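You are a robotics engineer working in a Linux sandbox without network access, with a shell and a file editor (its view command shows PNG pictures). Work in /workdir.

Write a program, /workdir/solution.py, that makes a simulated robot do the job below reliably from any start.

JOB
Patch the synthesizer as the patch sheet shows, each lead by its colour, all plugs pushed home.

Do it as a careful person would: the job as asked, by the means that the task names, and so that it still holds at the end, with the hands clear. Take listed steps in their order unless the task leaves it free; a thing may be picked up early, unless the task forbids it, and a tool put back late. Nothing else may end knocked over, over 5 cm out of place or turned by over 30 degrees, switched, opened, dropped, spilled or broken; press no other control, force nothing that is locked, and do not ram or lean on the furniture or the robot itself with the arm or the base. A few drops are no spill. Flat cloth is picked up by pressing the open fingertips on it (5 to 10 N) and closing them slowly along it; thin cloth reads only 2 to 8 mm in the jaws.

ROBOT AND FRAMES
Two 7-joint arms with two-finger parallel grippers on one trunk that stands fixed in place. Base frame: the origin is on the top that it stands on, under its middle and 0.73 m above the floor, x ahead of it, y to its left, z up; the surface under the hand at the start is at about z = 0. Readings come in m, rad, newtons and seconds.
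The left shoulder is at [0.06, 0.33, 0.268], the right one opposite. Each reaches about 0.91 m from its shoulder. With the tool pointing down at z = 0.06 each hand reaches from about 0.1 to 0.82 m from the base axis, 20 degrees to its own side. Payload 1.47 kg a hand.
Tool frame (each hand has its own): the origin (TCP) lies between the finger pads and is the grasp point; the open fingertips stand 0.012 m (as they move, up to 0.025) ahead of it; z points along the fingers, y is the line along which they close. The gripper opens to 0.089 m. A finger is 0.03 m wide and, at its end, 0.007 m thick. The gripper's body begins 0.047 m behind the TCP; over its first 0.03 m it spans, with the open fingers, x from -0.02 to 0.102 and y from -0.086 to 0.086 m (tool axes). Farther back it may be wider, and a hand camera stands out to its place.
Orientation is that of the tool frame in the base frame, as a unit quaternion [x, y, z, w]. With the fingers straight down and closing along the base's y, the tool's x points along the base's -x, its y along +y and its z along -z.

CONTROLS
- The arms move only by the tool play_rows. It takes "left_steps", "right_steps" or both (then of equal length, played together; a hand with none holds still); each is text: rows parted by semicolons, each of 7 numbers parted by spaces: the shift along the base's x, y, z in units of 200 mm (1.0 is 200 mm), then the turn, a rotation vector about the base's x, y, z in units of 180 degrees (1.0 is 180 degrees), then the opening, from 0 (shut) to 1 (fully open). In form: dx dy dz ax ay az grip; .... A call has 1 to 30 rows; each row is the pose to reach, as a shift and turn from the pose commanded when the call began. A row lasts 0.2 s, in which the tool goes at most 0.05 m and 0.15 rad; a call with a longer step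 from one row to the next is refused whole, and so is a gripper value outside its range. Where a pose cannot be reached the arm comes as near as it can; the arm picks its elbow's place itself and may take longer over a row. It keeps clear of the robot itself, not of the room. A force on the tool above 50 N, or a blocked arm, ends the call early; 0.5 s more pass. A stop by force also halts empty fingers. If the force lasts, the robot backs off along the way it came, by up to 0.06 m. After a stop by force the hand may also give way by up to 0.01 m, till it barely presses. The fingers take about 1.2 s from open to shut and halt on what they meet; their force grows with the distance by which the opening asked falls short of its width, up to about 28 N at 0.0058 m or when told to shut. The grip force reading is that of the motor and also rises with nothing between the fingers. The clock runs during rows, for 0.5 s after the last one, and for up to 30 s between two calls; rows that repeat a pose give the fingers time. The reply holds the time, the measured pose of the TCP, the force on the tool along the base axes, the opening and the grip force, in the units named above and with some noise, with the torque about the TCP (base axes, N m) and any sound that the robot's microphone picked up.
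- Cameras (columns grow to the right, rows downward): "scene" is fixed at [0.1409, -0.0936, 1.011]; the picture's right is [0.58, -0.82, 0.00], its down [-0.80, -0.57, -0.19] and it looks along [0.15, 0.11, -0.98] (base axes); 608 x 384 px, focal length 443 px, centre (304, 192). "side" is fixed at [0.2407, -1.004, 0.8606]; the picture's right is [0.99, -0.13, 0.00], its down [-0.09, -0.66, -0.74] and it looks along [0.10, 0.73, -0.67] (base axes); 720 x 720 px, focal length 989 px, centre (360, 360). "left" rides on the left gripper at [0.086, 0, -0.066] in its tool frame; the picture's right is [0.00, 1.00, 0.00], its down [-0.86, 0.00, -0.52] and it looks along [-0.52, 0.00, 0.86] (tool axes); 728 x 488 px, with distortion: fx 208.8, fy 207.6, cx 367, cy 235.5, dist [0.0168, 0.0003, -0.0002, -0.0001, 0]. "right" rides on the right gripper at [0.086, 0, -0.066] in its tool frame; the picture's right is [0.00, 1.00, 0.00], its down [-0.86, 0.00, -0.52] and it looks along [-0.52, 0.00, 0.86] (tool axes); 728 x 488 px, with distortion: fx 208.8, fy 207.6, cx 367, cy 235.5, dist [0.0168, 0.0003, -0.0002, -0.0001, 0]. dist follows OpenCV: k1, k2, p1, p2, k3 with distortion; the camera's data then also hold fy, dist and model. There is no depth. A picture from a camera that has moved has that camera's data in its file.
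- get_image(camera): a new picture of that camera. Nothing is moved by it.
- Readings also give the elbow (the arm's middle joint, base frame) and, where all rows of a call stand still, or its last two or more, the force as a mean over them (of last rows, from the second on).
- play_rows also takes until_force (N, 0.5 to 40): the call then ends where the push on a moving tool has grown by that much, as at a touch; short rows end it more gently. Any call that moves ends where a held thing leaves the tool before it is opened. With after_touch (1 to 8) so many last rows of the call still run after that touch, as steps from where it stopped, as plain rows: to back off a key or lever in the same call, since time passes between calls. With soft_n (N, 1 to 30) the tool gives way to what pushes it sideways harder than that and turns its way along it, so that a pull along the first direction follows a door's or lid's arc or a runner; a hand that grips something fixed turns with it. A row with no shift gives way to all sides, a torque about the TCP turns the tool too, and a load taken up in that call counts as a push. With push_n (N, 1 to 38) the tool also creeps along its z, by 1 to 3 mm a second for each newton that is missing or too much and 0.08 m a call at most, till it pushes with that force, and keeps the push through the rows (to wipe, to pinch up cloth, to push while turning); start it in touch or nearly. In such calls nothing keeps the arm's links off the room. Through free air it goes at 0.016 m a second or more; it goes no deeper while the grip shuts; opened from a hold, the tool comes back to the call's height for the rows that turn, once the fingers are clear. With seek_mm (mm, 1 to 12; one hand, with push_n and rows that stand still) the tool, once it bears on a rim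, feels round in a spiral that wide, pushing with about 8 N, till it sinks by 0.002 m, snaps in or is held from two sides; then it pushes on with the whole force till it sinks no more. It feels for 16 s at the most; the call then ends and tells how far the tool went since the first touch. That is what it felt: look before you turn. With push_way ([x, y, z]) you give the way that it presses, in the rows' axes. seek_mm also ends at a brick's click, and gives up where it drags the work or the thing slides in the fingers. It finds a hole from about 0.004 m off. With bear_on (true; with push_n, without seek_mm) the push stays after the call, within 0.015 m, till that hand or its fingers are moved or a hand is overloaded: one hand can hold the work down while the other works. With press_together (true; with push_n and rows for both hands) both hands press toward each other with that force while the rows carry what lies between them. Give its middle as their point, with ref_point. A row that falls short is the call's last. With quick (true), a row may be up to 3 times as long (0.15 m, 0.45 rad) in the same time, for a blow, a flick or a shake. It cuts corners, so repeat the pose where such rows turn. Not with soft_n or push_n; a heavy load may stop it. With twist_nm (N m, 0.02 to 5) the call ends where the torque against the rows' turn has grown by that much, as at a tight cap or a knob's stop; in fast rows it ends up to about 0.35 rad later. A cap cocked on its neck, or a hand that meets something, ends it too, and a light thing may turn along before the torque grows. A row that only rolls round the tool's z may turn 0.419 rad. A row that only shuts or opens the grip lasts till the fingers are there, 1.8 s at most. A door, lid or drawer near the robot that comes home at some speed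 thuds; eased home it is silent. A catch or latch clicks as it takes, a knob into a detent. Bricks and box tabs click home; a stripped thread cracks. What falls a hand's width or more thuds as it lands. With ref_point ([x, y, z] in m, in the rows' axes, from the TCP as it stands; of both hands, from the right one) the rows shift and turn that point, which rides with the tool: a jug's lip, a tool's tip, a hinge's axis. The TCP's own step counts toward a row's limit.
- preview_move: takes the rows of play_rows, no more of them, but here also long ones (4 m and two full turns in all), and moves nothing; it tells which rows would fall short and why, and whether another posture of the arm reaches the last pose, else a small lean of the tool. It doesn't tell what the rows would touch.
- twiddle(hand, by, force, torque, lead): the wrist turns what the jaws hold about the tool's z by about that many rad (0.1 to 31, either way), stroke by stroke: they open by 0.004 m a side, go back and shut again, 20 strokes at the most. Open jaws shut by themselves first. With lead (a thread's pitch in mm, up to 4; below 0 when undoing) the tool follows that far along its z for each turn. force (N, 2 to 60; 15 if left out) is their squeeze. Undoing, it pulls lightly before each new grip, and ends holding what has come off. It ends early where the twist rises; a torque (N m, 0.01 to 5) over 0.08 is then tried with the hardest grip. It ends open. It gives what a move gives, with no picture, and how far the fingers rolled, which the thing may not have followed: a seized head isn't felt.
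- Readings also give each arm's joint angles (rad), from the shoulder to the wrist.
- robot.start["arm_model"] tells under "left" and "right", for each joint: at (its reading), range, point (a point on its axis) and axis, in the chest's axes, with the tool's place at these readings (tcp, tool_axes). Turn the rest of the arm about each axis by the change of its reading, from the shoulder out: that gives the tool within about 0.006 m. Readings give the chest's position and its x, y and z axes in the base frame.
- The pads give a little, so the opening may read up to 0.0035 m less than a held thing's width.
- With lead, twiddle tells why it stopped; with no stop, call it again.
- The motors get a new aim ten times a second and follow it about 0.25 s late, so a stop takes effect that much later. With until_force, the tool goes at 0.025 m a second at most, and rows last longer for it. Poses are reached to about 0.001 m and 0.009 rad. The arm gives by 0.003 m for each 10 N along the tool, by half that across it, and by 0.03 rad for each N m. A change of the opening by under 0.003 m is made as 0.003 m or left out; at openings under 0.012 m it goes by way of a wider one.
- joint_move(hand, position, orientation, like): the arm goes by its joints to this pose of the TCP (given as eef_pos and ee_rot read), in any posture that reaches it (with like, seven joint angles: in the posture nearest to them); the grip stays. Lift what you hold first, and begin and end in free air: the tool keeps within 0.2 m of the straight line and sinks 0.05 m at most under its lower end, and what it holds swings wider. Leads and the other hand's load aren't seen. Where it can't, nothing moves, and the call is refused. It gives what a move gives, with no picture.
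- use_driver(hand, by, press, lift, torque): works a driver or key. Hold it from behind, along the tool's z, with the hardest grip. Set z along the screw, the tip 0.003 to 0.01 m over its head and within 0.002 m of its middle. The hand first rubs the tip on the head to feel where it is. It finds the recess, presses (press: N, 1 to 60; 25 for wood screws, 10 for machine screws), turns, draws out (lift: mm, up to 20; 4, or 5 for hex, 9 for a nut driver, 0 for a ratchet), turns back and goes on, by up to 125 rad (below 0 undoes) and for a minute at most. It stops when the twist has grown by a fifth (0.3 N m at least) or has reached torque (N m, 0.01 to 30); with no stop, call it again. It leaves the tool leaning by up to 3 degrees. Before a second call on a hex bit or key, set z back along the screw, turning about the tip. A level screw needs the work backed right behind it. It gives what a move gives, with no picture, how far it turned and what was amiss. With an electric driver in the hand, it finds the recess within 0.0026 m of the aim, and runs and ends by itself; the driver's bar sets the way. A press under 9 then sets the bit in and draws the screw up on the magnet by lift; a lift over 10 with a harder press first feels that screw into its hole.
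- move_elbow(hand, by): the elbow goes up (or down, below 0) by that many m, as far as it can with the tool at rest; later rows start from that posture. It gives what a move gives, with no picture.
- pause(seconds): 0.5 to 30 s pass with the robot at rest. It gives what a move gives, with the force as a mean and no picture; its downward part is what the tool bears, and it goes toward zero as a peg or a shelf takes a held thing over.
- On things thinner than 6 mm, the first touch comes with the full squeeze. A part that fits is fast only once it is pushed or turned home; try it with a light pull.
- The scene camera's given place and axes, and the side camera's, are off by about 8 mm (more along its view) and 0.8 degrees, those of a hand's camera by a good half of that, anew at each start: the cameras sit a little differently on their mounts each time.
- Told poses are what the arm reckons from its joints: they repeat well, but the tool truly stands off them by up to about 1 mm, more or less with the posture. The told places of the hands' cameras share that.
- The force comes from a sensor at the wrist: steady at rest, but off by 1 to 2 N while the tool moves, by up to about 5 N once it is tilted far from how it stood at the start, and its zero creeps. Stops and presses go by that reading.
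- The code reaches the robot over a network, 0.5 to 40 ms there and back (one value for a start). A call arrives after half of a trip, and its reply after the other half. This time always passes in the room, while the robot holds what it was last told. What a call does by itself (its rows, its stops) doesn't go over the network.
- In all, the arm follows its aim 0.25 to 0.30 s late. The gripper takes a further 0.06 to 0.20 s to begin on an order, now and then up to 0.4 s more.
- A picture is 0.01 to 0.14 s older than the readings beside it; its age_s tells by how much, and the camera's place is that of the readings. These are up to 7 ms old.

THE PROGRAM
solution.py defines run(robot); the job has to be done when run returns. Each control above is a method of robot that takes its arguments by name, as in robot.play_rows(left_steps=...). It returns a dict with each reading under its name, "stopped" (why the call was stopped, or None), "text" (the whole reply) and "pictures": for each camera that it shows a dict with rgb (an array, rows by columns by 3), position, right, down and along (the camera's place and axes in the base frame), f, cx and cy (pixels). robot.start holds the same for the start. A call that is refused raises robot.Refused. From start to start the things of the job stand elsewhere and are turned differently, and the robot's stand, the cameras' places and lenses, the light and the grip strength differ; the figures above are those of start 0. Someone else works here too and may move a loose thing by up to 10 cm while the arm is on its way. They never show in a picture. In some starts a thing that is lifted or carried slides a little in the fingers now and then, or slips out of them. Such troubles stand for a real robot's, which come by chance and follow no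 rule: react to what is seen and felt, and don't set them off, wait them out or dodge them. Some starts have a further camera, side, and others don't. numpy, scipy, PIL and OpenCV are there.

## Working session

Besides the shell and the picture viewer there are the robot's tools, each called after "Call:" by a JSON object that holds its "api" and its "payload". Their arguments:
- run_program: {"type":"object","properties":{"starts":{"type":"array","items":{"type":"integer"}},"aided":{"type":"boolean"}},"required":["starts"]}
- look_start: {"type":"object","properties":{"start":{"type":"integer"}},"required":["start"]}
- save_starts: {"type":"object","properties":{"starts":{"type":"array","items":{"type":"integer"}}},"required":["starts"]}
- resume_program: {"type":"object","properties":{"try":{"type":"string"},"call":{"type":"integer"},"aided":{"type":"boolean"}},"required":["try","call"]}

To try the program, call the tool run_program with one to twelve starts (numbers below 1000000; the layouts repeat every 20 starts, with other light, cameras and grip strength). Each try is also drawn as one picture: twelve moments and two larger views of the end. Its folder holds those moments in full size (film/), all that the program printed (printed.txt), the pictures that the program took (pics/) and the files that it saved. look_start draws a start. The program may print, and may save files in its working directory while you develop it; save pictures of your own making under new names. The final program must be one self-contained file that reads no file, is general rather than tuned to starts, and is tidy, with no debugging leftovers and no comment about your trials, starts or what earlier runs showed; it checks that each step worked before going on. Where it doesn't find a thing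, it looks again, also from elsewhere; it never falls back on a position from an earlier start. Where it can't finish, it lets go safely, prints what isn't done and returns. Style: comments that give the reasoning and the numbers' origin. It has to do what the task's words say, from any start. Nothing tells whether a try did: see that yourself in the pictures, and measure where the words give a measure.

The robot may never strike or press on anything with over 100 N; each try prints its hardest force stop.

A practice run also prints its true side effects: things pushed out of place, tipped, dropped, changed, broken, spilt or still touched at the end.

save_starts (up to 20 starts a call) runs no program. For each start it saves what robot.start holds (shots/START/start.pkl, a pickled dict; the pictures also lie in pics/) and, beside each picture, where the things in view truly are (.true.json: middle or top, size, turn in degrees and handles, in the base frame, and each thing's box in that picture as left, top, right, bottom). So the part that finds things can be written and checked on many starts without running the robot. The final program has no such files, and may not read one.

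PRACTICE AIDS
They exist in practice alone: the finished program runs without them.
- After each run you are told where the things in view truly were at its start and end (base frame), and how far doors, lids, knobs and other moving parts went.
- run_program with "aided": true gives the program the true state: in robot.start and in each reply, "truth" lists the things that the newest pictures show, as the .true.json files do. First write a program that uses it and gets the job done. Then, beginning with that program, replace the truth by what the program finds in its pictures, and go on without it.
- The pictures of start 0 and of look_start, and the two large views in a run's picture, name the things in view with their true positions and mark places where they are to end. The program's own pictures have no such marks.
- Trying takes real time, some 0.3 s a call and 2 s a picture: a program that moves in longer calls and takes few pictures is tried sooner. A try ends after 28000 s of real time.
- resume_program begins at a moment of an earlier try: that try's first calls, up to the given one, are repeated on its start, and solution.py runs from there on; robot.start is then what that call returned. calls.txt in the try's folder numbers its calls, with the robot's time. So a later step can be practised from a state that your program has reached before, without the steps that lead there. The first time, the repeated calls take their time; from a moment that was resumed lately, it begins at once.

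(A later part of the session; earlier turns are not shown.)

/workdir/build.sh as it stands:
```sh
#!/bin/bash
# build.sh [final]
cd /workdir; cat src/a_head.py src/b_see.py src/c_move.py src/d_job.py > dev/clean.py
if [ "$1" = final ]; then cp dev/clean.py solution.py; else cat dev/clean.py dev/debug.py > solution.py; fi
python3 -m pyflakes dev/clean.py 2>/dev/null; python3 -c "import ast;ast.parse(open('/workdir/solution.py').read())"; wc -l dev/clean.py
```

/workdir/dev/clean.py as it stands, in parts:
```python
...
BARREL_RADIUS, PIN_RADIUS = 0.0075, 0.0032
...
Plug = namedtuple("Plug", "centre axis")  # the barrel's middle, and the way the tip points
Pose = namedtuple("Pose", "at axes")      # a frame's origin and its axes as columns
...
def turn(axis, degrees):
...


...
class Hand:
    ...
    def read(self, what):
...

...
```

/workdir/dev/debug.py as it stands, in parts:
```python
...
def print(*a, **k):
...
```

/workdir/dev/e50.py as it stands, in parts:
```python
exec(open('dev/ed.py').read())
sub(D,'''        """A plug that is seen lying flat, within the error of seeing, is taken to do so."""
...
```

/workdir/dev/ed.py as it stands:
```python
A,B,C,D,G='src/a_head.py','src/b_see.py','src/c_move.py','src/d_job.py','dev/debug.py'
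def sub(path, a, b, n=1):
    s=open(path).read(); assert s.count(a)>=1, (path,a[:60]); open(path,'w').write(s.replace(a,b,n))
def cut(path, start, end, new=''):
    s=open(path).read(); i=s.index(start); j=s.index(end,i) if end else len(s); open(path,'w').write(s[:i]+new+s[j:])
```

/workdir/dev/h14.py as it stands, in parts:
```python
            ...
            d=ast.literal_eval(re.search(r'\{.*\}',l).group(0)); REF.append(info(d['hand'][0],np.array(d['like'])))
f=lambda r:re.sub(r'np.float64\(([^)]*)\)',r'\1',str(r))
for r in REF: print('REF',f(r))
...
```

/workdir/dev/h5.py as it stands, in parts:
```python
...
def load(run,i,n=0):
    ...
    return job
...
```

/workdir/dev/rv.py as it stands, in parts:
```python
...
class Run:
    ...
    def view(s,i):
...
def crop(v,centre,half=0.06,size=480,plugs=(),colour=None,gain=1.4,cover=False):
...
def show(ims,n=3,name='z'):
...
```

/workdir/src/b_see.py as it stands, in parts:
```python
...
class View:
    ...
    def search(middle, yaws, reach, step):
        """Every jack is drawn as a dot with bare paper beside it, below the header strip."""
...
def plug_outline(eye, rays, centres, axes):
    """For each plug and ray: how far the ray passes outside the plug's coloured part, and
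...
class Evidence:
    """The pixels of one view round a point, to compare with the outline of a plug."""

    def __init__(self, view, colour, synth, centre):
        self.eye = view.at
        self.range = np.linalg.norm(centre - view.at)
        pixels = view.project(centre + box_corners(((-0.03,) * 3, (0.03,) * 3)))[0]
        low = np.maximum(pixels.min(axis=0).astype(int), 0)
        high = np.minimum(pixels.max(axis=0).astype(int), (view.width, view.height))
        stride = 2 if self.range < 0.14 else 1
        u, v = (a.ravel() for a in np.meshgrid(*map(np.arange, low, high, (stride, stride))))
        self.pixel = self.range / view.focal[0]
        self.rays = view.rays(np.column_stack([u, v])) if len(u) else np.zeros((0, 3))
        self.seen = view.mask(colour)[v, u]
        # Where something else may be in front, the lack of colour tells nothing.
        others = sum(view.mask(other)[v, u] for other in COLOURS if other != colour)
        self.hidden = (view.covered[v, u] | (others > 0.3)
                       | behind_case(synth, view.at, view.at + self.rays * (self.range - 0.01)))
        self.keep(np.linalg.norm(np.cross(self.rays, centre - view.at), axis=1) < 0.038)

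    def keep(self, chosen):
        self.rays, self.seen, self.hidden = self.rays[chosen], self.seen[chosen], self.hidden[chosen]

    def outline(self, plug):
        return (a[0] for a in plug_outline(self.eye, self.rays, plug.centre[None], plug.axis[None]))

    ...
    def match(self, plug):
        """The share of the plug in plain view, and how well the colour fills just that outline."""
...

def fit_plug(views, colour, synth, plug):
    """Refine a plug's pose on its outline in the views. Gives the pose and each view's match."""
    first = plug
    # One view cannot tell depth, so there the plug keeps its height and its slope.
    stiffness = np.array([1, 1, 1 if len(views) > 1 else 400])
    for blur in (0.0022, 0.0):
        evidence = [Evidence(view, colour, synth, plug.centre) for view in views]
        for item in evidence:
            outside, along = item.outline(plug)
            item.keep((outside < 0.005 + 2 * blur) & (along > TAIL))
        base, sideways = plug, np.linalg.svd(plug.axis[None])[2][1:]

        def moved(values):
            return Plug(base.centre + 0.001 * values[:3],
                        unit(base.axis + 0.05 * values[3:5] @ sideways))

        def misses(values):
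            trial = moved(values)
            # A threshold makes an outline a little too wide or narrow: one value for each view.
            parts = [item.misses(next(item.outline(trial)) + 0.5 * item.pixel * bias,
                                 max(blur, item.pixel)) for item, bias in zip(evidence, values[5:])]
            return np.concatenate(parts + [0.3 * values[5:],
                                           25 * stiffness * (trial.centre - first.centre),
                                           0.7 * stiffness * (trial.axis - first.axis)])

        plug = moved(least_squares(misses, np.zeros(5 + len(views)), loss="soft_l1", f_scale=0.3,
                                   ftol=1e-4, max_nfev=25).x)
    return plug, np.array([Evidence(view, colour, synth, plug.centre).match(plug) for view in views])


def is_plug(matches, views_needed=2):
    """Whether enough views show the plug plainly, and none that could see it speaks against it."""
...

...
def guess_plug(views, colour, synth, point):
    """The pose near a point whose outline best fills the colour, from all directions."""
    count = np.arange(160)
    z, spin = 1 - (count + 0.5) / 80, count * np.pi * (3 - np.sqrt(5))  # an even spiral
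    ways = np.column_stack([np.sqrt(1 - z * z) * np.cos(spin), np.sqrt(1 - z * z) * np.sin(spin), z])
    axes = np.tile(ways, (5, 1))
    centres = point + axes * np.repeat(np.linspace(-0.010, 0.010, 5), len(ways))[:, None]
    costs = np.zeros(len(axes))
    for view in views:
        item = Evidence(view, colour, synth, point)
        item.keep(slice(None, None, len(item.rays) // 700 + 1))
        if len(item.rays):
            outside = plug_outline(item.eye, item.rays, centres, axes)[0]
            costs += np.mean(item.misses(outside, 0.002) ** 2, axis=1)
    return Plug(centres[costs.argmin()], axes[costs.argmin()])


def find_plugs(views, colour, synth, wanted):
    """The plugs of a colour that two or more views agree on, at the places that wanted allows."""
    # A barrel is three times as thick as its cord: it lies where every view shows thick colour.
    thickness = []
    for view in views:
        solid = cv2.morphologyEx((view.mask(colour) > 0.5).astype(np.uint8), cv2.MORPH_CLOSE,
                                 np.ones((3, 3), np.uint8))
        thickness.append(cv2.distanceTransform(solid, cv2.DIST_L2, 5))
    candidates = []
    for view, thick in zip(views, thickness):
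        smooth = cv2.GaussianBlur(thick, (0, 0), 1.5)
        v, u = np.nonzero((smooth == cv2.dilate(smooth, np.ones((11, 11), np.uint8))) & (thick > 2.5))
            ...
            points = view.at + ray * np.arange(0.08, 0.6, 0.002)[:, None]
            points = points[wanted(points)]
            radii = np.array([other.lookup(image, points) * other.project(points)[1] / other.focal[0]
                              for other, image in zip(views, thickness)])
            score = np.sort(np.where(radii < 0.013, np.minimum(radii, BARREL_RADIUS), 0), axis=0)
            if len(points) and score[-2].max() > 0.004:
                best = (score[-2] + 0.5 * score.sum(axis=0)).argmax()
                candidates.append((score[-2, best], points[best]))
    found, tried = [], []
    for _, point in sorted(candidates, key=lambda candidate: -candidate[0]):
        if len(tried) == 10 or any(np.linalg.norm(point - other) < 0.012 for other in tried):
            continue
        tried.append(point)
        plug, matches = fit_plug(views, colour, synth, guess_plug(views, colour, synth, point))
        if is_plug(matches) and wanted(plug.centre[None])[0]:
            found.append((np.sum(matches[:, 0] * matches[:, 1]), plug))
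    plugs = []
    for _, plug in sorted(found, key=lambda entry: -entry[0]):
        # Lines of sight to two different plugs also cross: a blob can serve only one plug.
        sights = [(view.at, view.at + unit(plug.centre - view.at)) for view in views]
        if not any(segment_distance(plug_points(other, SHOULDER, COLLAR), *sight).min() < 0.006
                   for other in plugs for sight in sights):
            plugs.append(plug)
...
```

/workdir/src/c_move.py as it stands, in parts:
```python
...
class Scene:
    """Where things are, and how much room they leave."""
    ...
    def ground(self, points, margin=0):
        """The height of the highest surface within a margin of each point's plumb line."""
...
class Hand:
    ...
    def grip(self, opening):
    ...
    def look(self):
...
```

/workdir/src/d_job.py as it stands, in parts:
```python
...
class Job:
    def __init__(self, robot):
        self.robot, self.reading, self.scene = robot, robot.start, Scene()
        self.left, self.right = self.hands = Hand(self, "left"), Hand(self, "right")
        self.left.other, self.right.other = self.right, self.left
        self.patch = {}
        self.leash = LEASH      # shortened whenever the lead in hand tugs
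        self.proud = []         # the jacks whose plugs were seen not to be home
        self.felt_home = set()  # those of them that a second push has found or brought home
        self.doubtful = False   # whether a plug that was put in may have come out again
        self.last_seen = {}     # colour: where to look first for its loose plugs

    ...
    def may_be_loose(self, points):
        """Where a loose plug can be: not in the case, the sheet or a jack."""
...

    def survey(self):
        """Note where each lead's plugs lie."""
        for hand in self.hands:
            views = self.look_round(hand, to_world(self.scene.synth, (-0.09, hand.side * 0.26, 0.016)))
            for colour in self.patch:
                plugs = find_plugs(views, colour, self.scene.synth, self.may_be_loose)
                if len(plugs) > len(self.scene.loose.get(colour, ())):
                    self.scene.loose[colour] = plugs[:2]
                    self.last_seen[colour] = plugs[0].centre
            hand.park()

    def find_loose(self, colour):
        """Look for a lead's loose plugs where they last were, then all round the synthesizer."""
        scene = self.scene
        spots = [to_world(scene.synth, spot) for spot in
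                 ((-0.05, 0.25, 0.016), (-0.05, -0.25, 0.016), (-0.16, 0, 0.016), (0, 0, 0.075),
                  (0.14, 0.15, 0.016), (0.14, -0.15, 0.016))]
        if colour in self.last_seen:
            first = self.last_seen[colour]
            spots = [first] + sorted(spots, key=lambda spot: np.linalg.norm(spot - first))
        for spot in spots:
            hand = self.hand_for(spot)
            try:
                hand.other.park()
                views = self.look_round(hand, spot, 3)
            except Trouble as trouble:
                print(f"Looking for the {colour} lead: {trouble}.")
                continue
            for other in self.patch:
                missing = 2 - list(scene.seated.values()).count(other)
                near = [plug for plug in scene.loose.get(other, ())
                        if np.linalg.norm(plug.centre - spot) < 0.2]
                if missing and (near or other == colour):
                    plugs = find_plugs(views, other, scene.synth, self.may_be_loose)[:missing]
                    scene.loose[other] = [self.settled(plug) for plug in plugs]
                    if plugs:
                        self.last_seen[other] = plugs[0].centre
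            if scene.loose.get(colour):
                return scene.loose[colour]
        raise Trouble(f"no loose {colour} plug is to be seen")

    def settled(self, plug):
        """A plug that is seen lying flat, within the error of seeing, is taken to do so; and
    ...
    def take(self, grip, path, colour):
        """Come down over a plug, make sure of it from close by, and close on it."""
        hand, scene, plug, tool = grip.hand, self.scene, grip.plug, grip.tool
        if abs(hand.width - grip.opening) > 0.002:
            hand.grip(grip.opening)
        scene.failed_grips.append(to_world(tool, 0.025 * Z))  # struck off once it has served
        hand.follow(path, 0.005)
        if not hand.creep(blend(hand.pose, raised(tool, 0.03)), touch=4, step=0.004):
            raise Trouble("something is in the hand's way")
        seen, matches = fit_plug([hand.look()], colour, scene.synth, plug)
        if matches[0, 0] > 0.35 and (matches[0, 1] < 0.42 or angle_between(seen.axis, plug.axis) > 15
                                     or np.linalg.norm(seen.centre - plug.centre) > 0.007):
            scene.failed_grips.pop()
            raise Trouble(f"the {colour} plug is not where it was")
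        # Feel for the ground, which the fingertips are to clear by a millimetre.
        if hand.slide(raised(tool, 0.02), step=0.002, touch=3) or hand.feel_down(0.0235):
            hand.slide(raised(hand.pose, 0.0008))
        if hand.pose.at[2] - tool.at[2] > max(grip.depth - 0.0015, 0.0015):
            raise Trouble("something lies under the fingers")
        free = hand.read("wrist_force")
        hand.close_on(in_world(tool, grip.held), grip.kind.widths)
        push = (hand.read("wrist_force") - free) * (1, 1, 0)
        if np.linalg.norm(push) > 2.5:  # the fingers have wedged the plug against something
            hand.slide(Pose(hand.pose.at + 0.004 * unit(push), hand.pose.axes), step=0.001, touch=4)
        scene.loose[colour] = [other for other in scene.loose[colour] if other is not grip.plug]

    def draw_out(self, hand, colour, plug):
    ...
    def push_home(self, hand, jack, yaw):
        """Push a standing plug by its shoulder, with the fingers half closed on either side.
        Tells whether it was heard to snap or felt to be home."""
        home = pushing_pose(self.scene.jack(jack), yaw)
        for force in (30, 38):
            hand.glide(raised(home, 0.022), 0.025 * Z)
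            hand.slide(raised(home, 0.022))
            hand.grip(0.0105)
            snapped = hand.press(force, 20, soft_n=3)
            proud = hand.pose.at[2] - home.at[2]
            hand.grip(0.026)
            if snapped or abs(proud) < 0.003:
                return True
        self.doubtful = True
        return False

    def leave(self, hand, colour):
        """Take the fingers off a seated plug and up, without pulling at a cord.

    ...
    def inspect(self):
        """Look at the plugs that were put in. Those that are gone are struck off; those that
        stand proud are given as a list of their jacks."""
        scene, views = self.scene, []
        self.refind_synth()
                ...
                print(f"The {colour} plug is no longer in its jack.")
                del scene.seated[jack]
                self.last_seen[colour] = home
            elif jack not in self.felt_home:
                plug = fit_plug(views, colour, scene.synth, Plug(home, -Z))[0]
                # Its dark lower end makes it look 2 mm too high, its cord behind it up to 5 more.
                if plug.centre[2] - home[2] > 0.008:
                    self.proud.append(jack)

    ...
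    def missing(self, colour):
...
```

View /workdir/mine/z.png

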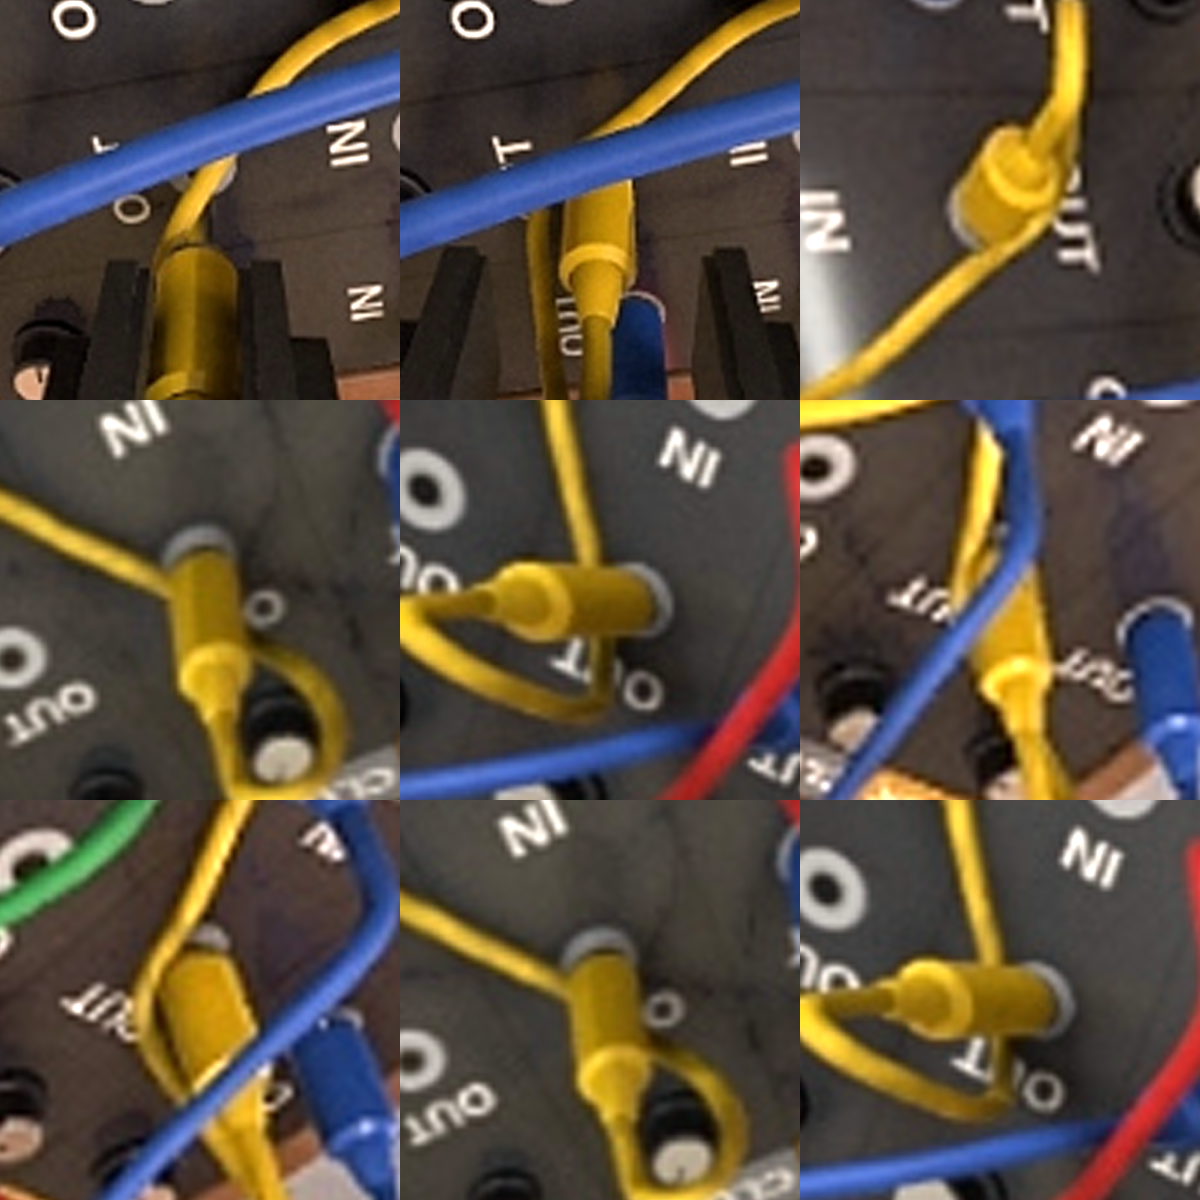

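```bash
cd /workdir; for s in 4 5 6 7 8 9 13 14; do ./sg 033_start103 $s 'SNAP|<- find_loose|<- choose|<- take|PRINT|NOTE|<- fit_plug.*blue' 200 | cut -c1-190| head -14; done
```

```text
SNAP 4 clock 713.8
<- fit_plug 0.3s ([47, 48, 49], 'blue', 'c[0.2769 0.2269 0.0132] ax[-1. 0.008 -0.009]', [[1.0, 1.0], [1.0, 0.99], [1.0, 0.98]])
<- fit_plug 0.2s ([47, 48, 49], 'blue', 'c[0.2764 0.2704 0.0136] ax[-0.999 -0.007 0.032]', [[1.0, 1.0], [1.0, 0.99], [1.0, 0.96]])
<- find_loose 21.0s ['c[0.2769 0.2269 0.0165] ax[-1. 0.008 -0. ]', 'c[0.2764 0.2704 0.0165] ax[-1. -0.007 0. ]']
<- choose_direct 33.8s ('left c[0.2764 0.2704 0.0165] ax[-1. -0.007 0. ] open 0.030 cost 1.01 held [-0.0083 0. 0.0234] [0.64 0. 0.77] q [-0.52 0.43 0.6 2.32 -0.02 1.32 -2.84]', ('IN', 2))
<- fit_plug 0.2s ([50], 'blue', 'c[0.2758 0.2712 0.0165] ax[-1. -0.017 0. ]', [[1.0, 0.99]])
<- take 16.7s c[0.2767 0.2679 0.0165] ax[-0.989 -0.148 0. ]
NOTE t805 [r3 the held thing left the tool; the commanded pose is now the measured one']
PRINT Trouble: the plug slipped out of the grip.
SNAP 5 clock 818.7
<- fit_plug 0.4s ([52, 53, 54], 'blue', 'c[0.2701 0.2408 0.0177] ax[-0.745 0.64 0.189]', [[1.0, 0.24], [1.0, 0.28], [0.93, 0.52]])
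<- fit_plug 0.3s ([52, 53, 54], 'blue', 'c[0.2749 0.2276 0.0148] ax[-0.998 0.04 0.037]', [[1.0, 0.85], [1.0, 0.85], [0.99, 0.85]])
<- fit_plug 0.2s ([52, 53, 54], 'blue', 'c[0.5628 0.0102 0.0283] ax[ 0.805 0.161 -0.571]', [[0.95, 1.0], [0.0, 0.0], [1.0, 0.95]])
<- find_loose 16.2s ['c[0.2749 0.2276 0.0165] ax[-0.999 0.04 0. ]']
<- choose_direct 0.1s None
<- choose_grip 1.4s right c[0.2749 0.2276 0.0165] ax[-0.999 0.04 0. ] open 0.054 cost 7.09 held [0. 0. 0.025] [-1. -0. 0.] q [ 0.94 0.69 0.3 1.66 -0.26 0.83 -0.18]
<- fit_plug 0.1s ([55], 'blue', 'c[0.2744 0.2278 0.0165] ax[-0.999 0.053 0. ]', [[1.0, 0.82]])
NOTE t868 [r2 the held thing left the tool; the commanded pose is now the measured one']
<- take TROUBLE the right hand did not close on the plug []
PRINT Trouble: the right hand did not close on the plug.
SNAP 6 clock 883.6
<- fit_plug 0.2s ([57, 58, 59], 'blue', 'c[0.2805 0.2338 0.0077] ax[-0.319 -0.096 -0.943]', [[1.0, 0.19], [1.0, 0.12], [1.0, 0.15]])
<- fit_plug 0.2s ([57, 58, 59], 'blue', 'c[0.2829 0.2347 0.0197] ax[-0.72 0.366 0.59 ]', [[1.0, 0.15], [1.0, 0.23], [0.96, 0.23]])
<- fit_plug 0.2s ([57, 58, 59], 'blue', 'c[0.5448 0.0211 0.0299] ax[-0.774 0.618 0.14 ]', [[1.0, 0.97], [0.0, 0.0], [1.0, 0.65]])
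<- fit_plug 0.3s ([60, 61, 62], 'blue', 'c[0.2711 0.2053 0.0109] ax[-0.367 -0.929 -0.047]', [[1.0, 0.09], [1.0, 0.26], [0.99, -0.04]])
<- fit_plug 0.3s ([60, 61, 62], 'blue', 'c[0.2822 0.2366 0.0198] ax[-0.706 0.534 0.465]', [[1.0, 0.18], [1.0, 0.13], [1.0, 0.14]])
<- fit_plug 0.2s ([60, 61, 62], 'blue', 'c[ 0.283 0.2252 -0.005 ] ax[-0.138 -0.334 -0.932]', [[1.0, 0.0], [1.0, 0.04], [1.0, 0.18]])
<- fit_plug 0.2s ([60, 61, 62], 'blue', 'c[0.3437 0.2367 0.0332] ax[-0.409 0.163 0.898]', [[1.0, 0.32], [1.0, 0.35], [1.0, 0.37]])
<- fit_plug 0.2s ([60, 61, 62], 'blue', 'c[0.4444 0.2503 0.0305] ax[-0.465 0.185 0.866]', [[1.0, 0.29], [1.0, 0.34], [1.0, 0.32]])
<- fit_plug 0.2s ([60, 61, 62], 'blue', 'c[0.3023 0.2283 0.0112] ax[ 0.933 0.07 -0.353]', [[1.0, 0.42], [1.0, 0.42], [1.0, 0.55]])
<- fit_plug 0.1s ([63, 64, 65], 'blue', 'c[0.2854 0.2347 0.018 ] ax[-0.29 0.955 -0.059]', [[0.59, 0.65], [0.45, 0.86], [0.09, 0.81]])
<- fit_plug 0.1s ([63, 64, 65], 'blue', 'c[0.285 0.2352 0.0178] ax[-0.301 0.946 -0.118]', [[0.62, 0.68], [0.43, 0.84], [0.11, 0.83]])
<- find_loose 40.8s ['c[0.285 0.2352 0.0178] ax[-0.301 0.946 -0.118]']
<- choose_direct 0.1s None
SNAP 7 clock 977.0
<- fit_plug 0.2s ([68, 69, 70], 'blue', 'c[0.2799 0.2339 0.0093] ax[-0.343 -0.104 -0.933]', [[1.0, 0.22], [1.0, 0.17], [1.0, 0.11]])
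<- fit_plug 0.2s ([68, 69, 70], 'blue', 'c[0.5417 0.0162 0.0425] ax[-0.81 0.139 0.57 ]', [[1.0, 0.92], [0.0, 0.0], [0.0, 0.0]])
<- fit_plug 0.2s ([68, 69, 70], 'blue', 'c[0.2816 0.2358 0.023 ] ax[-0.755 0.23 0.614]', [[1.0, 0.09], [1.0, 0.29], [1.0, 0.23]])
<- fit_plug 0.4s ([71, 72, 73], 'blue', 'c[0.2716 0.2044 0.0116] ax[-0.355 -0.934 -0.028]', [[1.0, 0.1], [1.0, 0.22], [0.99, -0.03]])
<- fit_plug 0.3s ([71, 72, 73], 'blue', 'c[0.2821 0.2364 0.02 ] ax[-0.713 0.566 0.415]', [[1.0, 0.19], [1.0, 0.15], [1.0, 0.15]])
<- fit_plug 0.1s ([71, 72, 73], 'blue', 'c[0.4504 0.2508 0.0254] ax[-0.725 -0.008 0.689]', [[1.0, 0.28], [1.0, 0.36], [1.0, 0.13]])
<- fit_plug 0.2s ([71, 72, 73], 'blue', 'c[0.3533 0.2329 0.0121] ax[ 0.995 0.084 -0.053]', [[1.0, 0.48], [1.0, 0.44], [1.0, 0.44]])
<- fit_plug 0.1s ([74, 75, 76], 'blue', 'c[0.2846 0.2374 0.0176] ax[-0.514 0.78 0.357]', [[0.64, 0.66], [0.42, 0.89], [0.07, 0.87]])
<- fit_plug 0.1s ([74, 75, 76], 'blue', 'c[0.2845 0.2376 0.0175] ax[-0.563 0.783 0.266]', [[0.63, 0.63], [0.42, 0.9], [0.08, 0.87]])
<- find_loose 39.6s ['c[0.2846 0.2374 0.0195] ax[-0.514 0.78 0.357]']
<- choose_direct 0.1s None
<- choose_grip 0.5s right c[0.2846 0.2374 0.0195] ax[-0.514 0.78 0.357] open 0.023 cost 9.09 held [-0.0251 0. 0.0307] [ 0.91 0. -0.42] q [ 1.01 0.78 0.3 1.47 -0.32 0.98 -0.73]
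<- fit_plug 0.1s ([77], 'blue', 'c[0.282 0.2353 0.0195] ax[-0.903 0.241 0.357]', [[0.89, 0.11]])
SNAP 8 clock 1066.5
<- fit_plug 0.2s ([79, 80, 81], 'blue', 'c[0.2788 0.239 0.0148] ax[-0.477 -0.021 -0.878]', [[1.0, 0.29], [1.0, 0.35], [1.0, 0.67]])
<- fit_plug 0.2s ([79, 80, 81], 'blue', 'c[0.2837 0.2346 0.0189] ax[-0.681 0.387 0.621]', [[1.0, 0.12], [1.0, 0.18], [0.96, 0.24]])
<- fit_plug 0.5s ([82, 83, 84], 'blue', 'c[0.2712 0.206 0.0128] ax[-0.38 -0.925 0.002]', [[1.0, 0.09], [1.0, 0.23], [0.98, -0.01]])
<- fit_plug 0.4s ([82, 83, 84], 'blue', 'c[0.2824 0.2365 0.0201] ax[-0.678 0.538 0.5 ]', [[1.0, 0.18], [1.0, 0.14], [1.0, 0.09]])
<- fit_plug 0.1s ([85, 86, 87], 'blue', 'c[0.2844 0.2374 0.0183] ax[-0.557 0.735 0.386]', [[0.63, 0.65], [0.41, 0.93], [0.11, 0.85]])
<- fit_plug 0.1s ([85, 86, 87], 'blue', 'c[0.2839 0.2353 0.0189] ax[-0.362 0.924 -0.12 ]', [[0.62, 0.66], [0.43, 0.85], [0.11, 0.9]])
<- find_loose 43.1s ['c[0.2844 0.2374 0.0198] ax[-0.557 0.735 0.386]']
<- choose_direct 0.1s None
<- choose_grip 0.6s left c[0.2844 0.2374 0.0198] ax[-0.557 0.735 0.386] open 0.023 cost 7.04 held [-0.036 0. 0.013] [1. 0. 0.] q [ 0.44 -0.11 -0. 2.77 -0.15 0.88 2.79]
<- fit_plug 0.1s ([88], 'blue', 'c[0.2817 0.2366 0.0198] ax[-0.922 0.044 0.386]', [[0.8, 0.22]])
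<- take TROUBLE the blue plug is not where it was []
PRINT Trouble: the blue plug is not where it was.
SNAP 9 clock 1152.3
<- fit_plug 0.2s ([90, 91, 92], 'blue', 'c[0.2796 0.2346 0.0069] ax[-0.323 -0.087 -0.942]', [[1.0, 0.15], [1.0, 0.14], [1.0, 0.15]])
<- fit_plug 0.2s ([90, 91, 92], 'blue', 'c[0.2828 0.2347 0.02 ] ax[-0.694 0.372 0.616]', [[1.0, 0.15], [1.0, 0.22], [0.97, 0.19]])
<- fit_plug 0.3s ([93, 94, 95], 'blue', 'c[0.2742 0.219 0.0159] ax[-0.531 -0.625 -0.573]', [[1.0, 0.27], [1.0, 0.21], [1.0, 0.15]])
<- fit_plug 0.3s ([93, 94, 95], 'blue', 'c[0.2827 0.2365 0.0196] ax[-0.665 0.537 0.518]', [[1.0, 0.16], [1.0, 0.1], [1.0, 0.04]])
<- fit_plug 0.2s ([93, 94, 95], 'blue', 'c[0.2983 0.2295 0.0112] ax[ 0.893 -0.039 -0.449]', [[1.0, 0.26], [1.0, 0.33], [1.0, 0.43]])
<- fit_plug 0.1s ([96, 97, 98], 'blue', 'c[0.285 0.2352 0.0172] ax[-0.256 0.942 -0.217]', [[0.64, 0.64], [0.44, 0.81], [0.1, 0.84]])
<- find_loose 36.9s ['c[0.285 0.2352 0.0172] ax[-0.256 0.942 -0.217]']
<- choose_direct 0.1s None
<- choose_grip 0.4s right c[0.285 0.2352 0.0172] ax[-0.256 0.942 -0.217] open 0.030 cost 6.90 held [ 0.0003 -0. 0.0176] [0.98 0. 0.21] q [ 0.95 0.68 0.3 1.69 -0.35 0.79 -0.42]
<- fit_plug 0.1s ([99], 'blue', 'c[0.2674 0.257 0.0172] ax[-0.632 0.743 -0.221]', [[1.0, 0.14]])
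<- take TROUBLE the blue plug is not where it was []
PRINT Trouble: the blue plug is not where it was.
SNAP 13 clock 1672.2
<- fit_plug 0.3s ([125, 126, 127], 'blue', 'c[0.2762 0.2269 0.0332] ax[-0.537 -0.499 0.68 ]', [[1.0, 0.49], [1.0, 0.43], [1.0, 0.16]])
<- fit_plug 0.1s ([125, 126, 127], 'blue', 'c[0.5685 0.0026 0.0207] ax[ 0.604 -0.56 -0.566]', [[1.0, 0.97], [0.0, 0.0], [0.97, 0.81]])
<- fit_plug 0.3s ([128, 129, 130], 'blue', 'c[0.2707 0.205 0.0114] ax[-0.376 -0.927 -0.015]', [[1.0, 0.08], [1.0, 0.23], [0.99, -0.04]])
<- fit_plug 0.3s ([128, 129, 130], 'blue', 'c[0.2758 0.2311 0.0354] ax[-0.781 0.101 0.617]', [[1.0, 0.46], [1.0, 0.4], [1.0, 0.19]])
<- fit_plug 0.1s ([131, 132, 133], 'blue', 'c[0.2839 0.2366 0.0179] ax[-0.443 0.86 0.252]', [[0.61, 0.65], [0.43, 0.9], [0.11, 0.87]])
<- fit_plug 0.2s ([131, 132, 133], 'blue', 'c[0.2832 0.2349 0.0187] ax[-0.138 0.935 -0.328]', [[0.66, 0.63], [0.53, 0.82], [0.12, 0.8]])
<- find_loose 33.4s ['c[0.2832 0.2349 0.0187] ax[-0.138 0.935 -0.328]']
<- choose_direct 2.5s ('right c[0.2832 0.2349 0.0187] ax[-0.138 0.935 -0.328] open 0.023 cost 10.96 held [-0.0034 -0. 0.024 ] [ 0.83 -0. 0.56] q [ 0.72 0.6 0.6 2.08 -1.95 0.69 0.86]', ('OUT'
<- fit_plug 0.1s ([134], 'blue', 'c[0.2842 0.2389 0.0187] ax[-0.175 0.929 -0.327]', [[0.46, 0.31]])
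<- take TROUBLE the blue plug is not where it was []
PRINT Trouble: the blue plug is not where it was.
SNAP 14 clock 1765.5
<- fit_plug 0.2s ([136, 137, 138], 'blue', 'c[0.2789 0.2399 0.0156] ax[-0.403 0.004 -0.915]', [[1.0, 0.26], [1.0, 0.23], [1.0, 0.63]])
<- fit_plug 0.2s ([136, 137, 138], 'blue', 'c[0.2813 0.2349 0.0216] ax[-0.763 0.284 0.581]', [[1.0, 0.19], [1.0, 0.31], [1.0, 0.22]])
<- fit_plug 0.3s ([139, 140, 141], 'blue', 'c[0.2784 0.2401 0.0128] ax[-0.458 -0.128 -0.88 ]', [[1.0, 0.25], [1.0, 0.26], [1.0, 0.69]])
<- fit_plug 0.4s ([139, 140, 141], 'blue', 'c[0.2833 0.2359 0.0195] ax[-0.671 0.52 0.529]', [[1.0, 0.15], [1.0, 0.1], [1.0, 0.09]])
<- fit_plug 0.6s ([139, 140, 141], 'blue', 'c[0.3099 0.2285 0.0105] ax[-0.96 -0.099 -0.262]', [[1.0, 0.27], [1.0, 0.48], [1.0, 0.47]])
<- fit_plug 0.2s ([139, 140, 141], 'blue', 'c[0.4528 0.2523 0.0281] ax[-0.274 0.306 0.912]', [[1.0, 0.28], [1.0, 0.28], [1.0, 0.3]])
<- fit_plug 0.3s ([139, 140, 141], 'blue', 'c[0.3061 0.2281 0.0114] ax[ 0.936 0.081 -0.341]', [[1.0, 0.49], [1.0, 0.44], [1.0, 0.57]])
<- fit_plug 0.2s ([142, 143, 144], 'blue', 'c[0.5607 0.0054 0.0293] ax[ 0.86 0.26 -0.439]', [[0.99, 0.64], [0.97, 0.93], [0.0, 0.0]])
<- fit_plug 0.1s ([142, 143, 144], 'blue', 'c[0.2834 0.2325 0.0227] ax[-0.565 0.48 -0.671]', [[0.48, 0.7], [0.27, 0.84], [0.0, 0.0]])
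<- find_loose TROUBLE no loose blue plug is to be seen []
PRINT Trouble: no loose blue plug is to be seen.
```

```bash
cd /workdir; cat > dev/t46.py <<'E'
exec(open('/workdir/dev/rv.py').read())
r=Run('033_start103'); ims=[]
for i in (50,52,55,57,58,59,60,61,62):
    v=r.view(i); ims.append(crop(v,np.array([0.283,0.235,0.0165]),0.06,400))
show(ims,3)
E
python3 dev/t46.py; ./sg 033_start103 4 . 150 | sed -n '/^take/,$p' | sed -E "s/q \[[^]]*\]//; s/'head pan, tilt: [^']*',? ?//" | tail -22
```

```text
play_ l #347 t795 [0.2983, 0.2711, 0.0363]  F [-0.2, -0.4, 0.6] w 0.03 3 [r13 TOUCH']
play_ l #348 t796 [0.2979, 0.2711, 0.0375]  F [-0.6, -0.6, -0.2] w 0.03 
play_ l #349 t797 [0.298, 0.2711, 0.0375]  F [-0.7, -0.6, -0.2] w 0.0151 
<- take 16.7s c[0.2767 0.2679 0.0165] ax[-0.989 -0.148 0. ]
TRUTH []
insert blue ('IN', 2)
bring blue ('IN', 2) True
play_ l #350 t803 [0.2805, 0.2512, 0.0941]  F [-0.5, -0.6, -0.6] w 0.0151 3.5 
joint l #351 t804 [0.2807, 0.2513, 0.0941]  dq0.08 F [-0.5, -0.4, -0.6] w 0.0151 
NOTE t805 [r3 the held thing left the tool; the commanded pose is now the measured one']
play_ l #352 t805 [0.2681, 0.2381, 0.1024]  F [-0.5, -0.7, -0.2] w 0.0 3.5 [r3 the held thing left the tool; t
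<- bring TROUBLE the plug slipped out of the grip 
<- insert TROUBLE the plug slipped out of the grip []
<- plug_in TROUBLE the plug slipped out of the grip 
PRINT Trouble: the plug slipped out of the grip.
let_go blue
let_go blue
play_ l #353 t807 [0.268, 0.2379, 0.1021]  F [-0.6, -0.4, -0.1] w 0.0161 
play_ l #354 t811 [0.268, 0.2379, 0.1972]  F [-0.6, -0.3, -0.1] w 0.0161 3 
joint l #355 t812 [0.2681, 0.2379, 0.1972]  F [-0.6, -0.5, -0.2] w 0.0161 
play_ l #356 t817 [0.2674, 0.2381, 0.2908]  F [-0.6, -0.4, -0.2] w 0.0161 3 
play_ l #357 t819 [0.2682, 0.2377, 0.3146]  F [-0.5, -0.3, -0.1] w 0.0161 3 
```

View /workdir/mine/z.png

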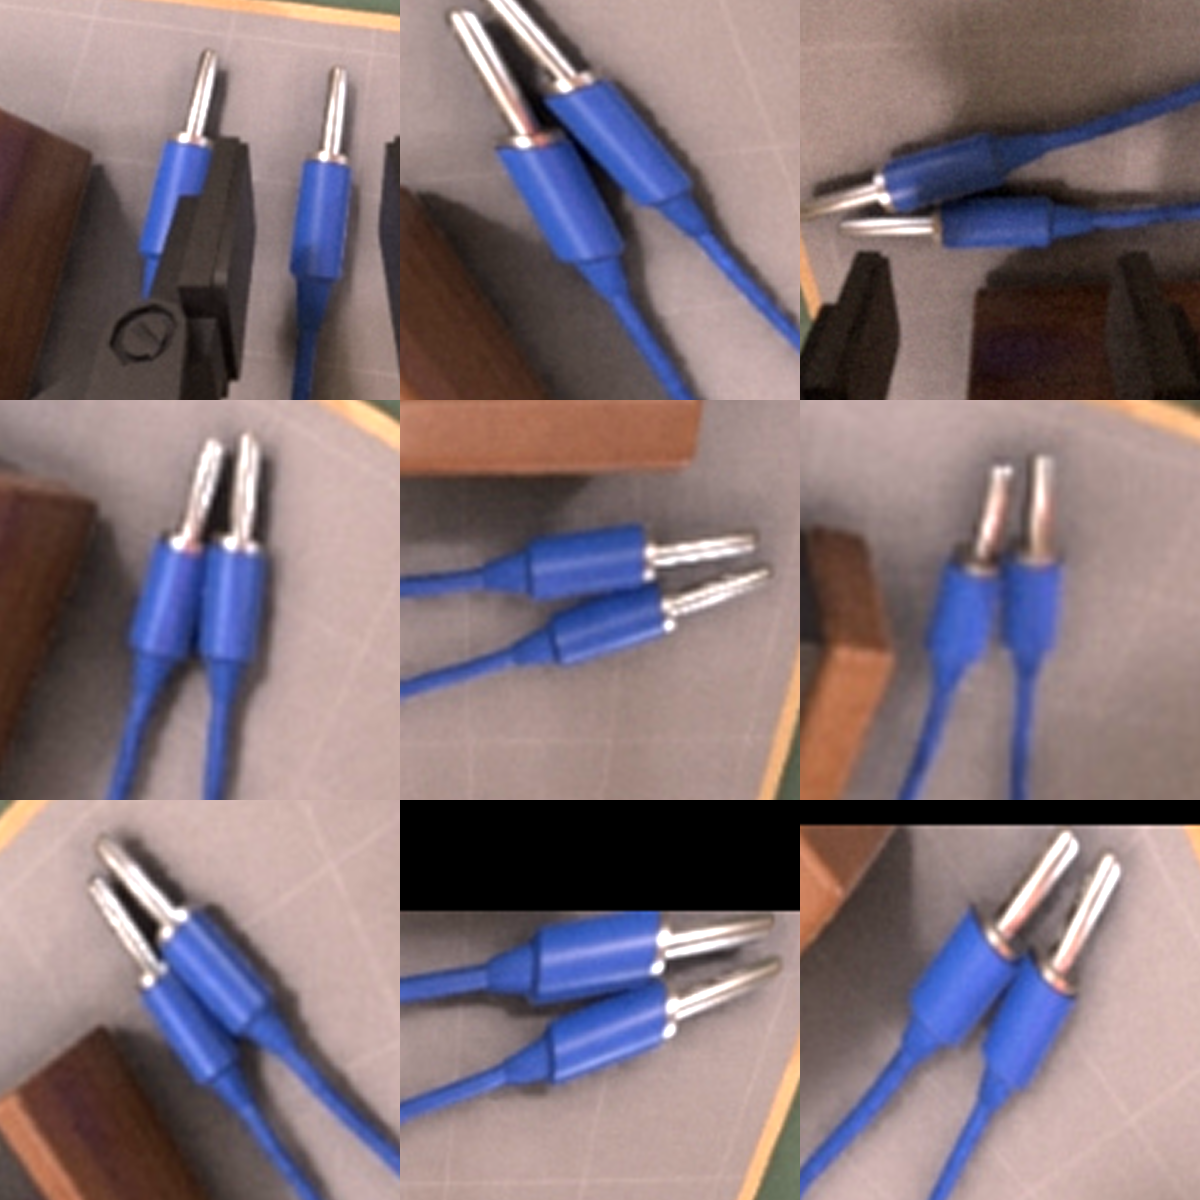

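```bash
cd /workdir; mkdir -p dev/old10; cp src/*.py dev/old10/; cat > dev/e51.py <<'E'
exec(open('dev/ed.py').read())
sub(B,'''    def __init__(self, view, colour, synth, centre):
''','''    def __init__(self, view, colour, synth, centre, mate=None):
''',1)
sub(B,'''        self.keep(np.linalg.norm(np.cross(self.rays, centre - view.at), axis=1) < 0.038)
''','''        self.keep(np.linalg.norm(np.cross(self.rays, centre - view.at), axis=1) < 0.038)
        if mate is not None:  # nor does the colour of the lead's other plug
            self.keep(next(self.outline(mate)) > 0.5 * self.pixel)
''',1)
sub(B,'''    def outline(self, plug):
''','''    def thinned(self):
        """Some 700 pixels are enough for a coarse search."""
        self.keep(slice(None, None, len(self.rays) // 700 + 1))
        return self

    def outline(self, plug):
''',1)
sub(B,'def fit_plug(views, colour, synth, plug):','def fit_plug(views, colour, synth, plug, mate=None):',1)
sub(B,'''        evidence = [Evidence(view, colour, synth, plug.centre) for view in views]
''','''        evidence = [Evidence(view, colour, synth, plug.centre, mate) for view in views]
''',1)
sub(B,'''    return plug, np.array([Evidence(view, colour, synth, plug.centre).match(plug) for view in views])
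''','''    return plug, np.array([Evidence(view, colour, synth, plug.centre, mate).match(plug)
                           for view in views])
''',1)
sub(B,'''        item = Evidence(view, colour, synth, point)
        item.keep(slice(None, None, len(item.rays) // 700 + 1))
''','''        item = Evidence(view, colour, synth, point).thinned()
''',1)
sub(B,'''def find_plugs(views, colour, synth, wanted):
    """The plugs of a colour that two or more views agree on, at the places that wanted allows."""
    # A barrel is three times as thick as its cord: it lies where every view shows thick colour.
''','''def thick_spots(views, colour, wanted):
    """The likeliest places for a barrel, of those that wanted allows. It is three times as thick
    as its cord, so it lies where every view shows thick colour."""
''',1)
sub(B,'''    found, tried = [], []
    for _, point in sorted(candidates, key=lambda candidate: -candidate[0]):
        if len(tried) == 10 or any(np.linalg.norm(point - other) < 0.012 for other in tried):
            continue
        tried.append(point)
        plug, matches = fit_plug(views, colour, synth, guess_plug(views, colour, synth, point))
''','''    spots = []
    for _, point in sorted(candidates, key=lambda candidate: -candidate[0]):
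        if all(np.linalg.norm(point - other) > 0.012 for other in spots):
            spots.append(point)
    return spots[:10]


def find_plugs(views, colour, synth, spots, wanted):
    """The plugs at these spots that two or more views agree on, best first."""
    found = []
    for spot in spots:
        plug, matches = fit_plug(views, colour, synth, guess_plug(views, colour, synth, spot))
''',1)
s=open(B).read().rstrip('\n')+'''


def find_pair(views, colour, synth, point):
    """A lead's two plugs, if they lie level round a point and so close that they show as one."""
    span = np.arange(-0.02, 0.021, 0.004)
    places = point + np.array(list(itertools.product(span, span, [0])))
    ways = np.array([turn(Z, yaw) @ X for yaw in range(0, 360, 10)])
    centres, axes = np.repeat(places, len(ways), axis=0), np.tile(ways, (len(places), 1))
    evidence = [Evidence(view, colour, synth, point).thinned() for view in views]
    covers = np.hstack([plug_outline(item.eye, item.rays, centres, axes)[0] < 0 for item in evidence])
    # An outline gains by each coloured pixel and loses by each bare one; a pair counts each once.
    worth = np.concatenate([np.where(item.hidden, item.seen, 2 * item.seen - 1) for item in evidence])
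    alone = covers @ worth
    best = np.argsort(-alone)[:400]
    together = alone[best] + alone[best, None] - (covers[best] * worth) @ covers[best].T
    a, b = (Plug(centres[best[i]], axes[best[i]])
            for i in np.unravel_index(together.argmax(), together.shape))
    for _ in range(2):
        a, of_a = fit_plug(views, colour, synth, a, b)
        b, of_b = fit_plug(views, colour, synth, b, a)
    apart = np.linalg.norm(a.centre - b.centre) > 2 * BARREL_RADIUS - 0.002
    return [a, b] if apart and is_plug(of_a) and is_plug(of_b) else []


'''
open(B,'w').write(s)
sub(D,'''    def survey(self):
''','''    def loose_plugs(self, views, colour):
        """The loose plugs of a lead that these views show."""
        scene, count = self.scene, len(self.missing(colour))
        spots = thick_spots(views, colour, self.may_be_loose)
        plugs = find_plugs(views, colour, scene.synth, spots, self.may_be_loose)[:count]
        for spot in spots[:3]:
            height = scene.ground(spot[None])[0] + BARREL_RADIUS
            if len(plugs) < count == 2 and spot[2] < height + 0.025:
                pair = find_pair(views, colour, scene.synth, np.append(spot[:2], height))
                if pair and self.may_be_loose(np.array([plug.centre for plug in pair])).all():
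                    plugs = pair
        return [self.settled(plug) for plug in plugs]

    def survey(self):
''',1)
sub(D,'''                plugs = find_plugs(views, colour, self.scene.synth, self.may_be_loose)
                if len(plugs) > len(self.scene.loose.get(colour, ())):
                    self.scene.loose[colour] = plugs[:2]
                    self.last_seen[colour] = plugs[0].centre
''','''                plugs = self.loose_plugs(views, colour)
                if len(plugs) > len(self.scene.loose.get(colour, ())):
                    self.scene.loose[colour], self.last_seen[colour] = plugs, plugs[0].centre
''',1)
sub(D,'''                missing = 2 - list(scene.seated.values()).count(other)
''','',1)
sub(D,'''                if missing and (near or other == colour):
                    plugs = find_plugs(views, other, scene.synth, self.may_be_loose)[:missing]
                    scene.loose[other] = [self.settled(plug) for plug in plugs]
''','''                if self.missing(other) and (near or other == colour):
                    plugs = scene.loose[other] = self.loose_plugs(views, other)
''',1)
sub(D,'''        seen, matches = fit_plug([hand.look()], colour, scene.synth, plug)
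''','''        mates = [other for other in scene.loose[colour] if other is not plug]
        seen, matches = fit_plug([hand.look()], colour, scene.synth, plug, *mates)
''',1)
sub(D,'''        scene.loose[colour] = [other for other in scene.loose[colour] if other is not grip.plug]
''','''        scene.loose[colour] = mates
''',1)
# a push that stalls
sub(D,'''        self.proud = []         # the jacks whose plugs were seen not to be home
        self.felt_home = set()  # those of them that a second push has found or brought home
''','''        self.stalled = set()    # the jacks whose plugs stopped short of home when last pushed
        self.proud = []         # those, and the jacks whose plugs were seen not to be home
        self.felt_home = set()  # the jacks whose plugs a second push has found or brought home
''',1)
sub(D,'''            if snapped or abs(proud) < 0.003:
                return True
        self.doubtful = True
        return False
''','''            if snapped or abs(proud) < 0.003:
                self.stalled.discard(jack)
                return True
        self.stalled.add(jack)
        self.doubtful = True
        return False
''',1)
sub(D,'''                del scene.seated[jack]
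                self.last_seen[colour] = home
            elif jack not in self.felt_home:
''','''                del scene.seated[jack]
                self.stalled.discard(jack)
                self.last_seen[colour] = home
            elif jack in self.stalled:  # a cord under its collar keeps it only 5 mm too high
                self.proud.append(jack)
            elif jack not in self.felt_home:
''',1)
E
python3 dev/e51.py; ./build.sh; head -3 src/c_move.py; cat > dev/t47.py <<'E'
exec(open('/workdir/dev/rv.py').read())
import re
class J(Job):
    def __init__(s): s.scene=Scene()
r=Run('033_start103'); S=pickle.load(open(r.dir+'/snaps.pkl','rb'))[5]
log=open(r.dir+'/log.txt').read()
sets=sorted({tuple(map(int,x.split(','))) for x in re.findall(r"fit_plug [\d.]+s \(\[(\d+, \d+, \d+)\], 'blue'",log)})
for idx in sets[:26]:
    if idx[0]<47: continue
    vs=[r.view(i) for i in idx]; j=J(); j.scene.synth=vs[0].synth; j.scene.sheet=Pose(*S['sheet']); j.scene.seated=vs[0].seated; j.patch=S['patch']
    t=time.time(); ps=j.loose_plugs(vs,'blue')
    print(idx,'%.1fs'%(time.time()-t),[(np.round(1000*(p.centre+0.0085*p.axis)).tolist(),round(np.degrees(np.arctan2(p.axis[1],p.axis[0]))%360-270),round(p.axis[2],2)) for p in ps])
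E
python3 dev/t47.py | sed 's/np.float64//g'
```

```text
2173 dev/clean.py
# ---------------------------------------------------------------------------------- moving

@functools.lru_cache(maxsize=None)
(47, 48, 49) 0.7s [([277.0, 227.0, 16.0], -90, (-0.0)), ([276.0, 270.0, 16.0], -90, (0.0))]
(52, 53, 54) 2.3s [([275.0, 227.0, 16.0], -92, (0.0)), ([262.0, 243.0, 16.0], -73, (0.0))]
(57, 58, 59) 2.4s [([281.0, 226.0, 16.0], -85, (0.0)), ([274.0, 240.0, 16.0], -73, (0.0))]
(60, 61, 62) 3.9s [([281.0, 226.0, 16.0], -85, (0.0)), ([273.0, 240.0, 16.0], -73, (0.0))]
(63, 64, 65) 1.2s [([284.0, 234.0, 16.0], -158, (0.0))]
(68, 69, 70) 2.2s [([281.0, 226.0, 16.0], -85, (0.0)), ([273.0, 240.0, 16.0], -73, (0.0))]
(71, 72, 73) 2.7s [([281.0, 226.0, 16.0], -85, (0.0)), ([273.0, 240.0, 16.0], -73, (0.0))]
(74, 75, 76) 2.2s [([285.0, 238.0, 20.0], -143, (0.39))]
(79, 80, 81) 2.0s [([281.0, 226.0, 16.0], -85, (0.0)), ([274.0, 240.0, 16.0], -73, (0.0))]
(82, 83, 84) 2.1s [([281.0, 226.0, 16.0], -85, (0.0)), ([273.0, 240.0, 16.0], -73, (0.0))]
(85, 86, 87) 2.3s [([284.0, 237.0, 20.0], -141, (0.43))]
(90, 91, 92) 1.8s [([281.0, 226.0, 16.0], -85, (0.0)), ([273.0, 240.0, 16.0], -73, (0.0))]
(93, 94, 95) 3.2s [([281.0, 226.0, 16.0], -85, (0.0)), ([273.0, 240.0, 16.0], -73, (0.0))]
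(96, 97, 98) 2.4s [([285.0, 237.0, 19.0], -149, (0.29))]
(125, 126, 127) 1.7s [([281.0, 226.0, 16.0], -85, (0.0)), ([274.0, 240.0, 16.0], -73, (0.0))]
(128, 129, 130) 2.5s [([274.0, 240.0, 16.0], -74, (0.0)), ([281.0, 226.0, 16.0], -85, (0.0))]
(131, 132, 133) 2.1s [([283.0, 235.0, 19.0], -171, (-0.32))]
(136, 137, 138) 1.8s [([280.0, 226.0, 16.0], -85, (0.0)), ([273.0, 240.0, 16.0], -73, (0.0))]
(139, 140, 141) 3.2s [([274.0, 240.0, 16.0], -73, (0.0)), ([281.0, 226.0, 16.0], -85, (0.0))]
(142, 143, 144) 1.1s []
(158, 159, 160) 1.8s [([281.0, 226.0, 16.0], -85, (0.0)), ([274.0, 239.0, 16.0], -72, (0.0))]
(161, 162, 163) 3.4s [([281.0, 226.0, 16.0], -85, (0.0)), ([274.0, 240.0, 16.0], -73, (0.0))]
(164, 165, 166) 1.2s [([559.0, 4.0, 31.0], -260, (-0.47))]
(167, 168, 169) 2.7s [([274.0, 236.0, 24.0], -165, (-0.76))]
```

```bash
cd /workdir; cat rs; ./rs 033_start103 6
```

```text
#!/bin/bash
# rs RUN SNAP [extra.py]: build a debug solution that resumes from a snapshot; prints the call number
cd /workdir; ./build.sh >/dev/null
python3 - "$@" <<'P'
import sys,glob,pickle
d=glob.glob('/workdir/runs/%s*'%sys.argv[1])[0]; s=pickle.load(open(d+'/snaps.pkl','rb'))[int(sys.argv[2])]
t=open('solution.py').read().replace('_RESUME = None','_RESUME = %r'%pickle.dumps(s))
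if len(sys.argv)>3: t+=open(sys.argv[3]).read()
open('solution.py','w').write(t)
n=[l.split() for l in open(d+'/calls.txt')]
print(d.split('/')[-1],'clock',s['clock'],[(a[0],a[3]) for a in n if abs(float(a[1])-s['clock'])<0.06])
P
033_start103 clock 883.6 [('443', 'play_rows')]
```

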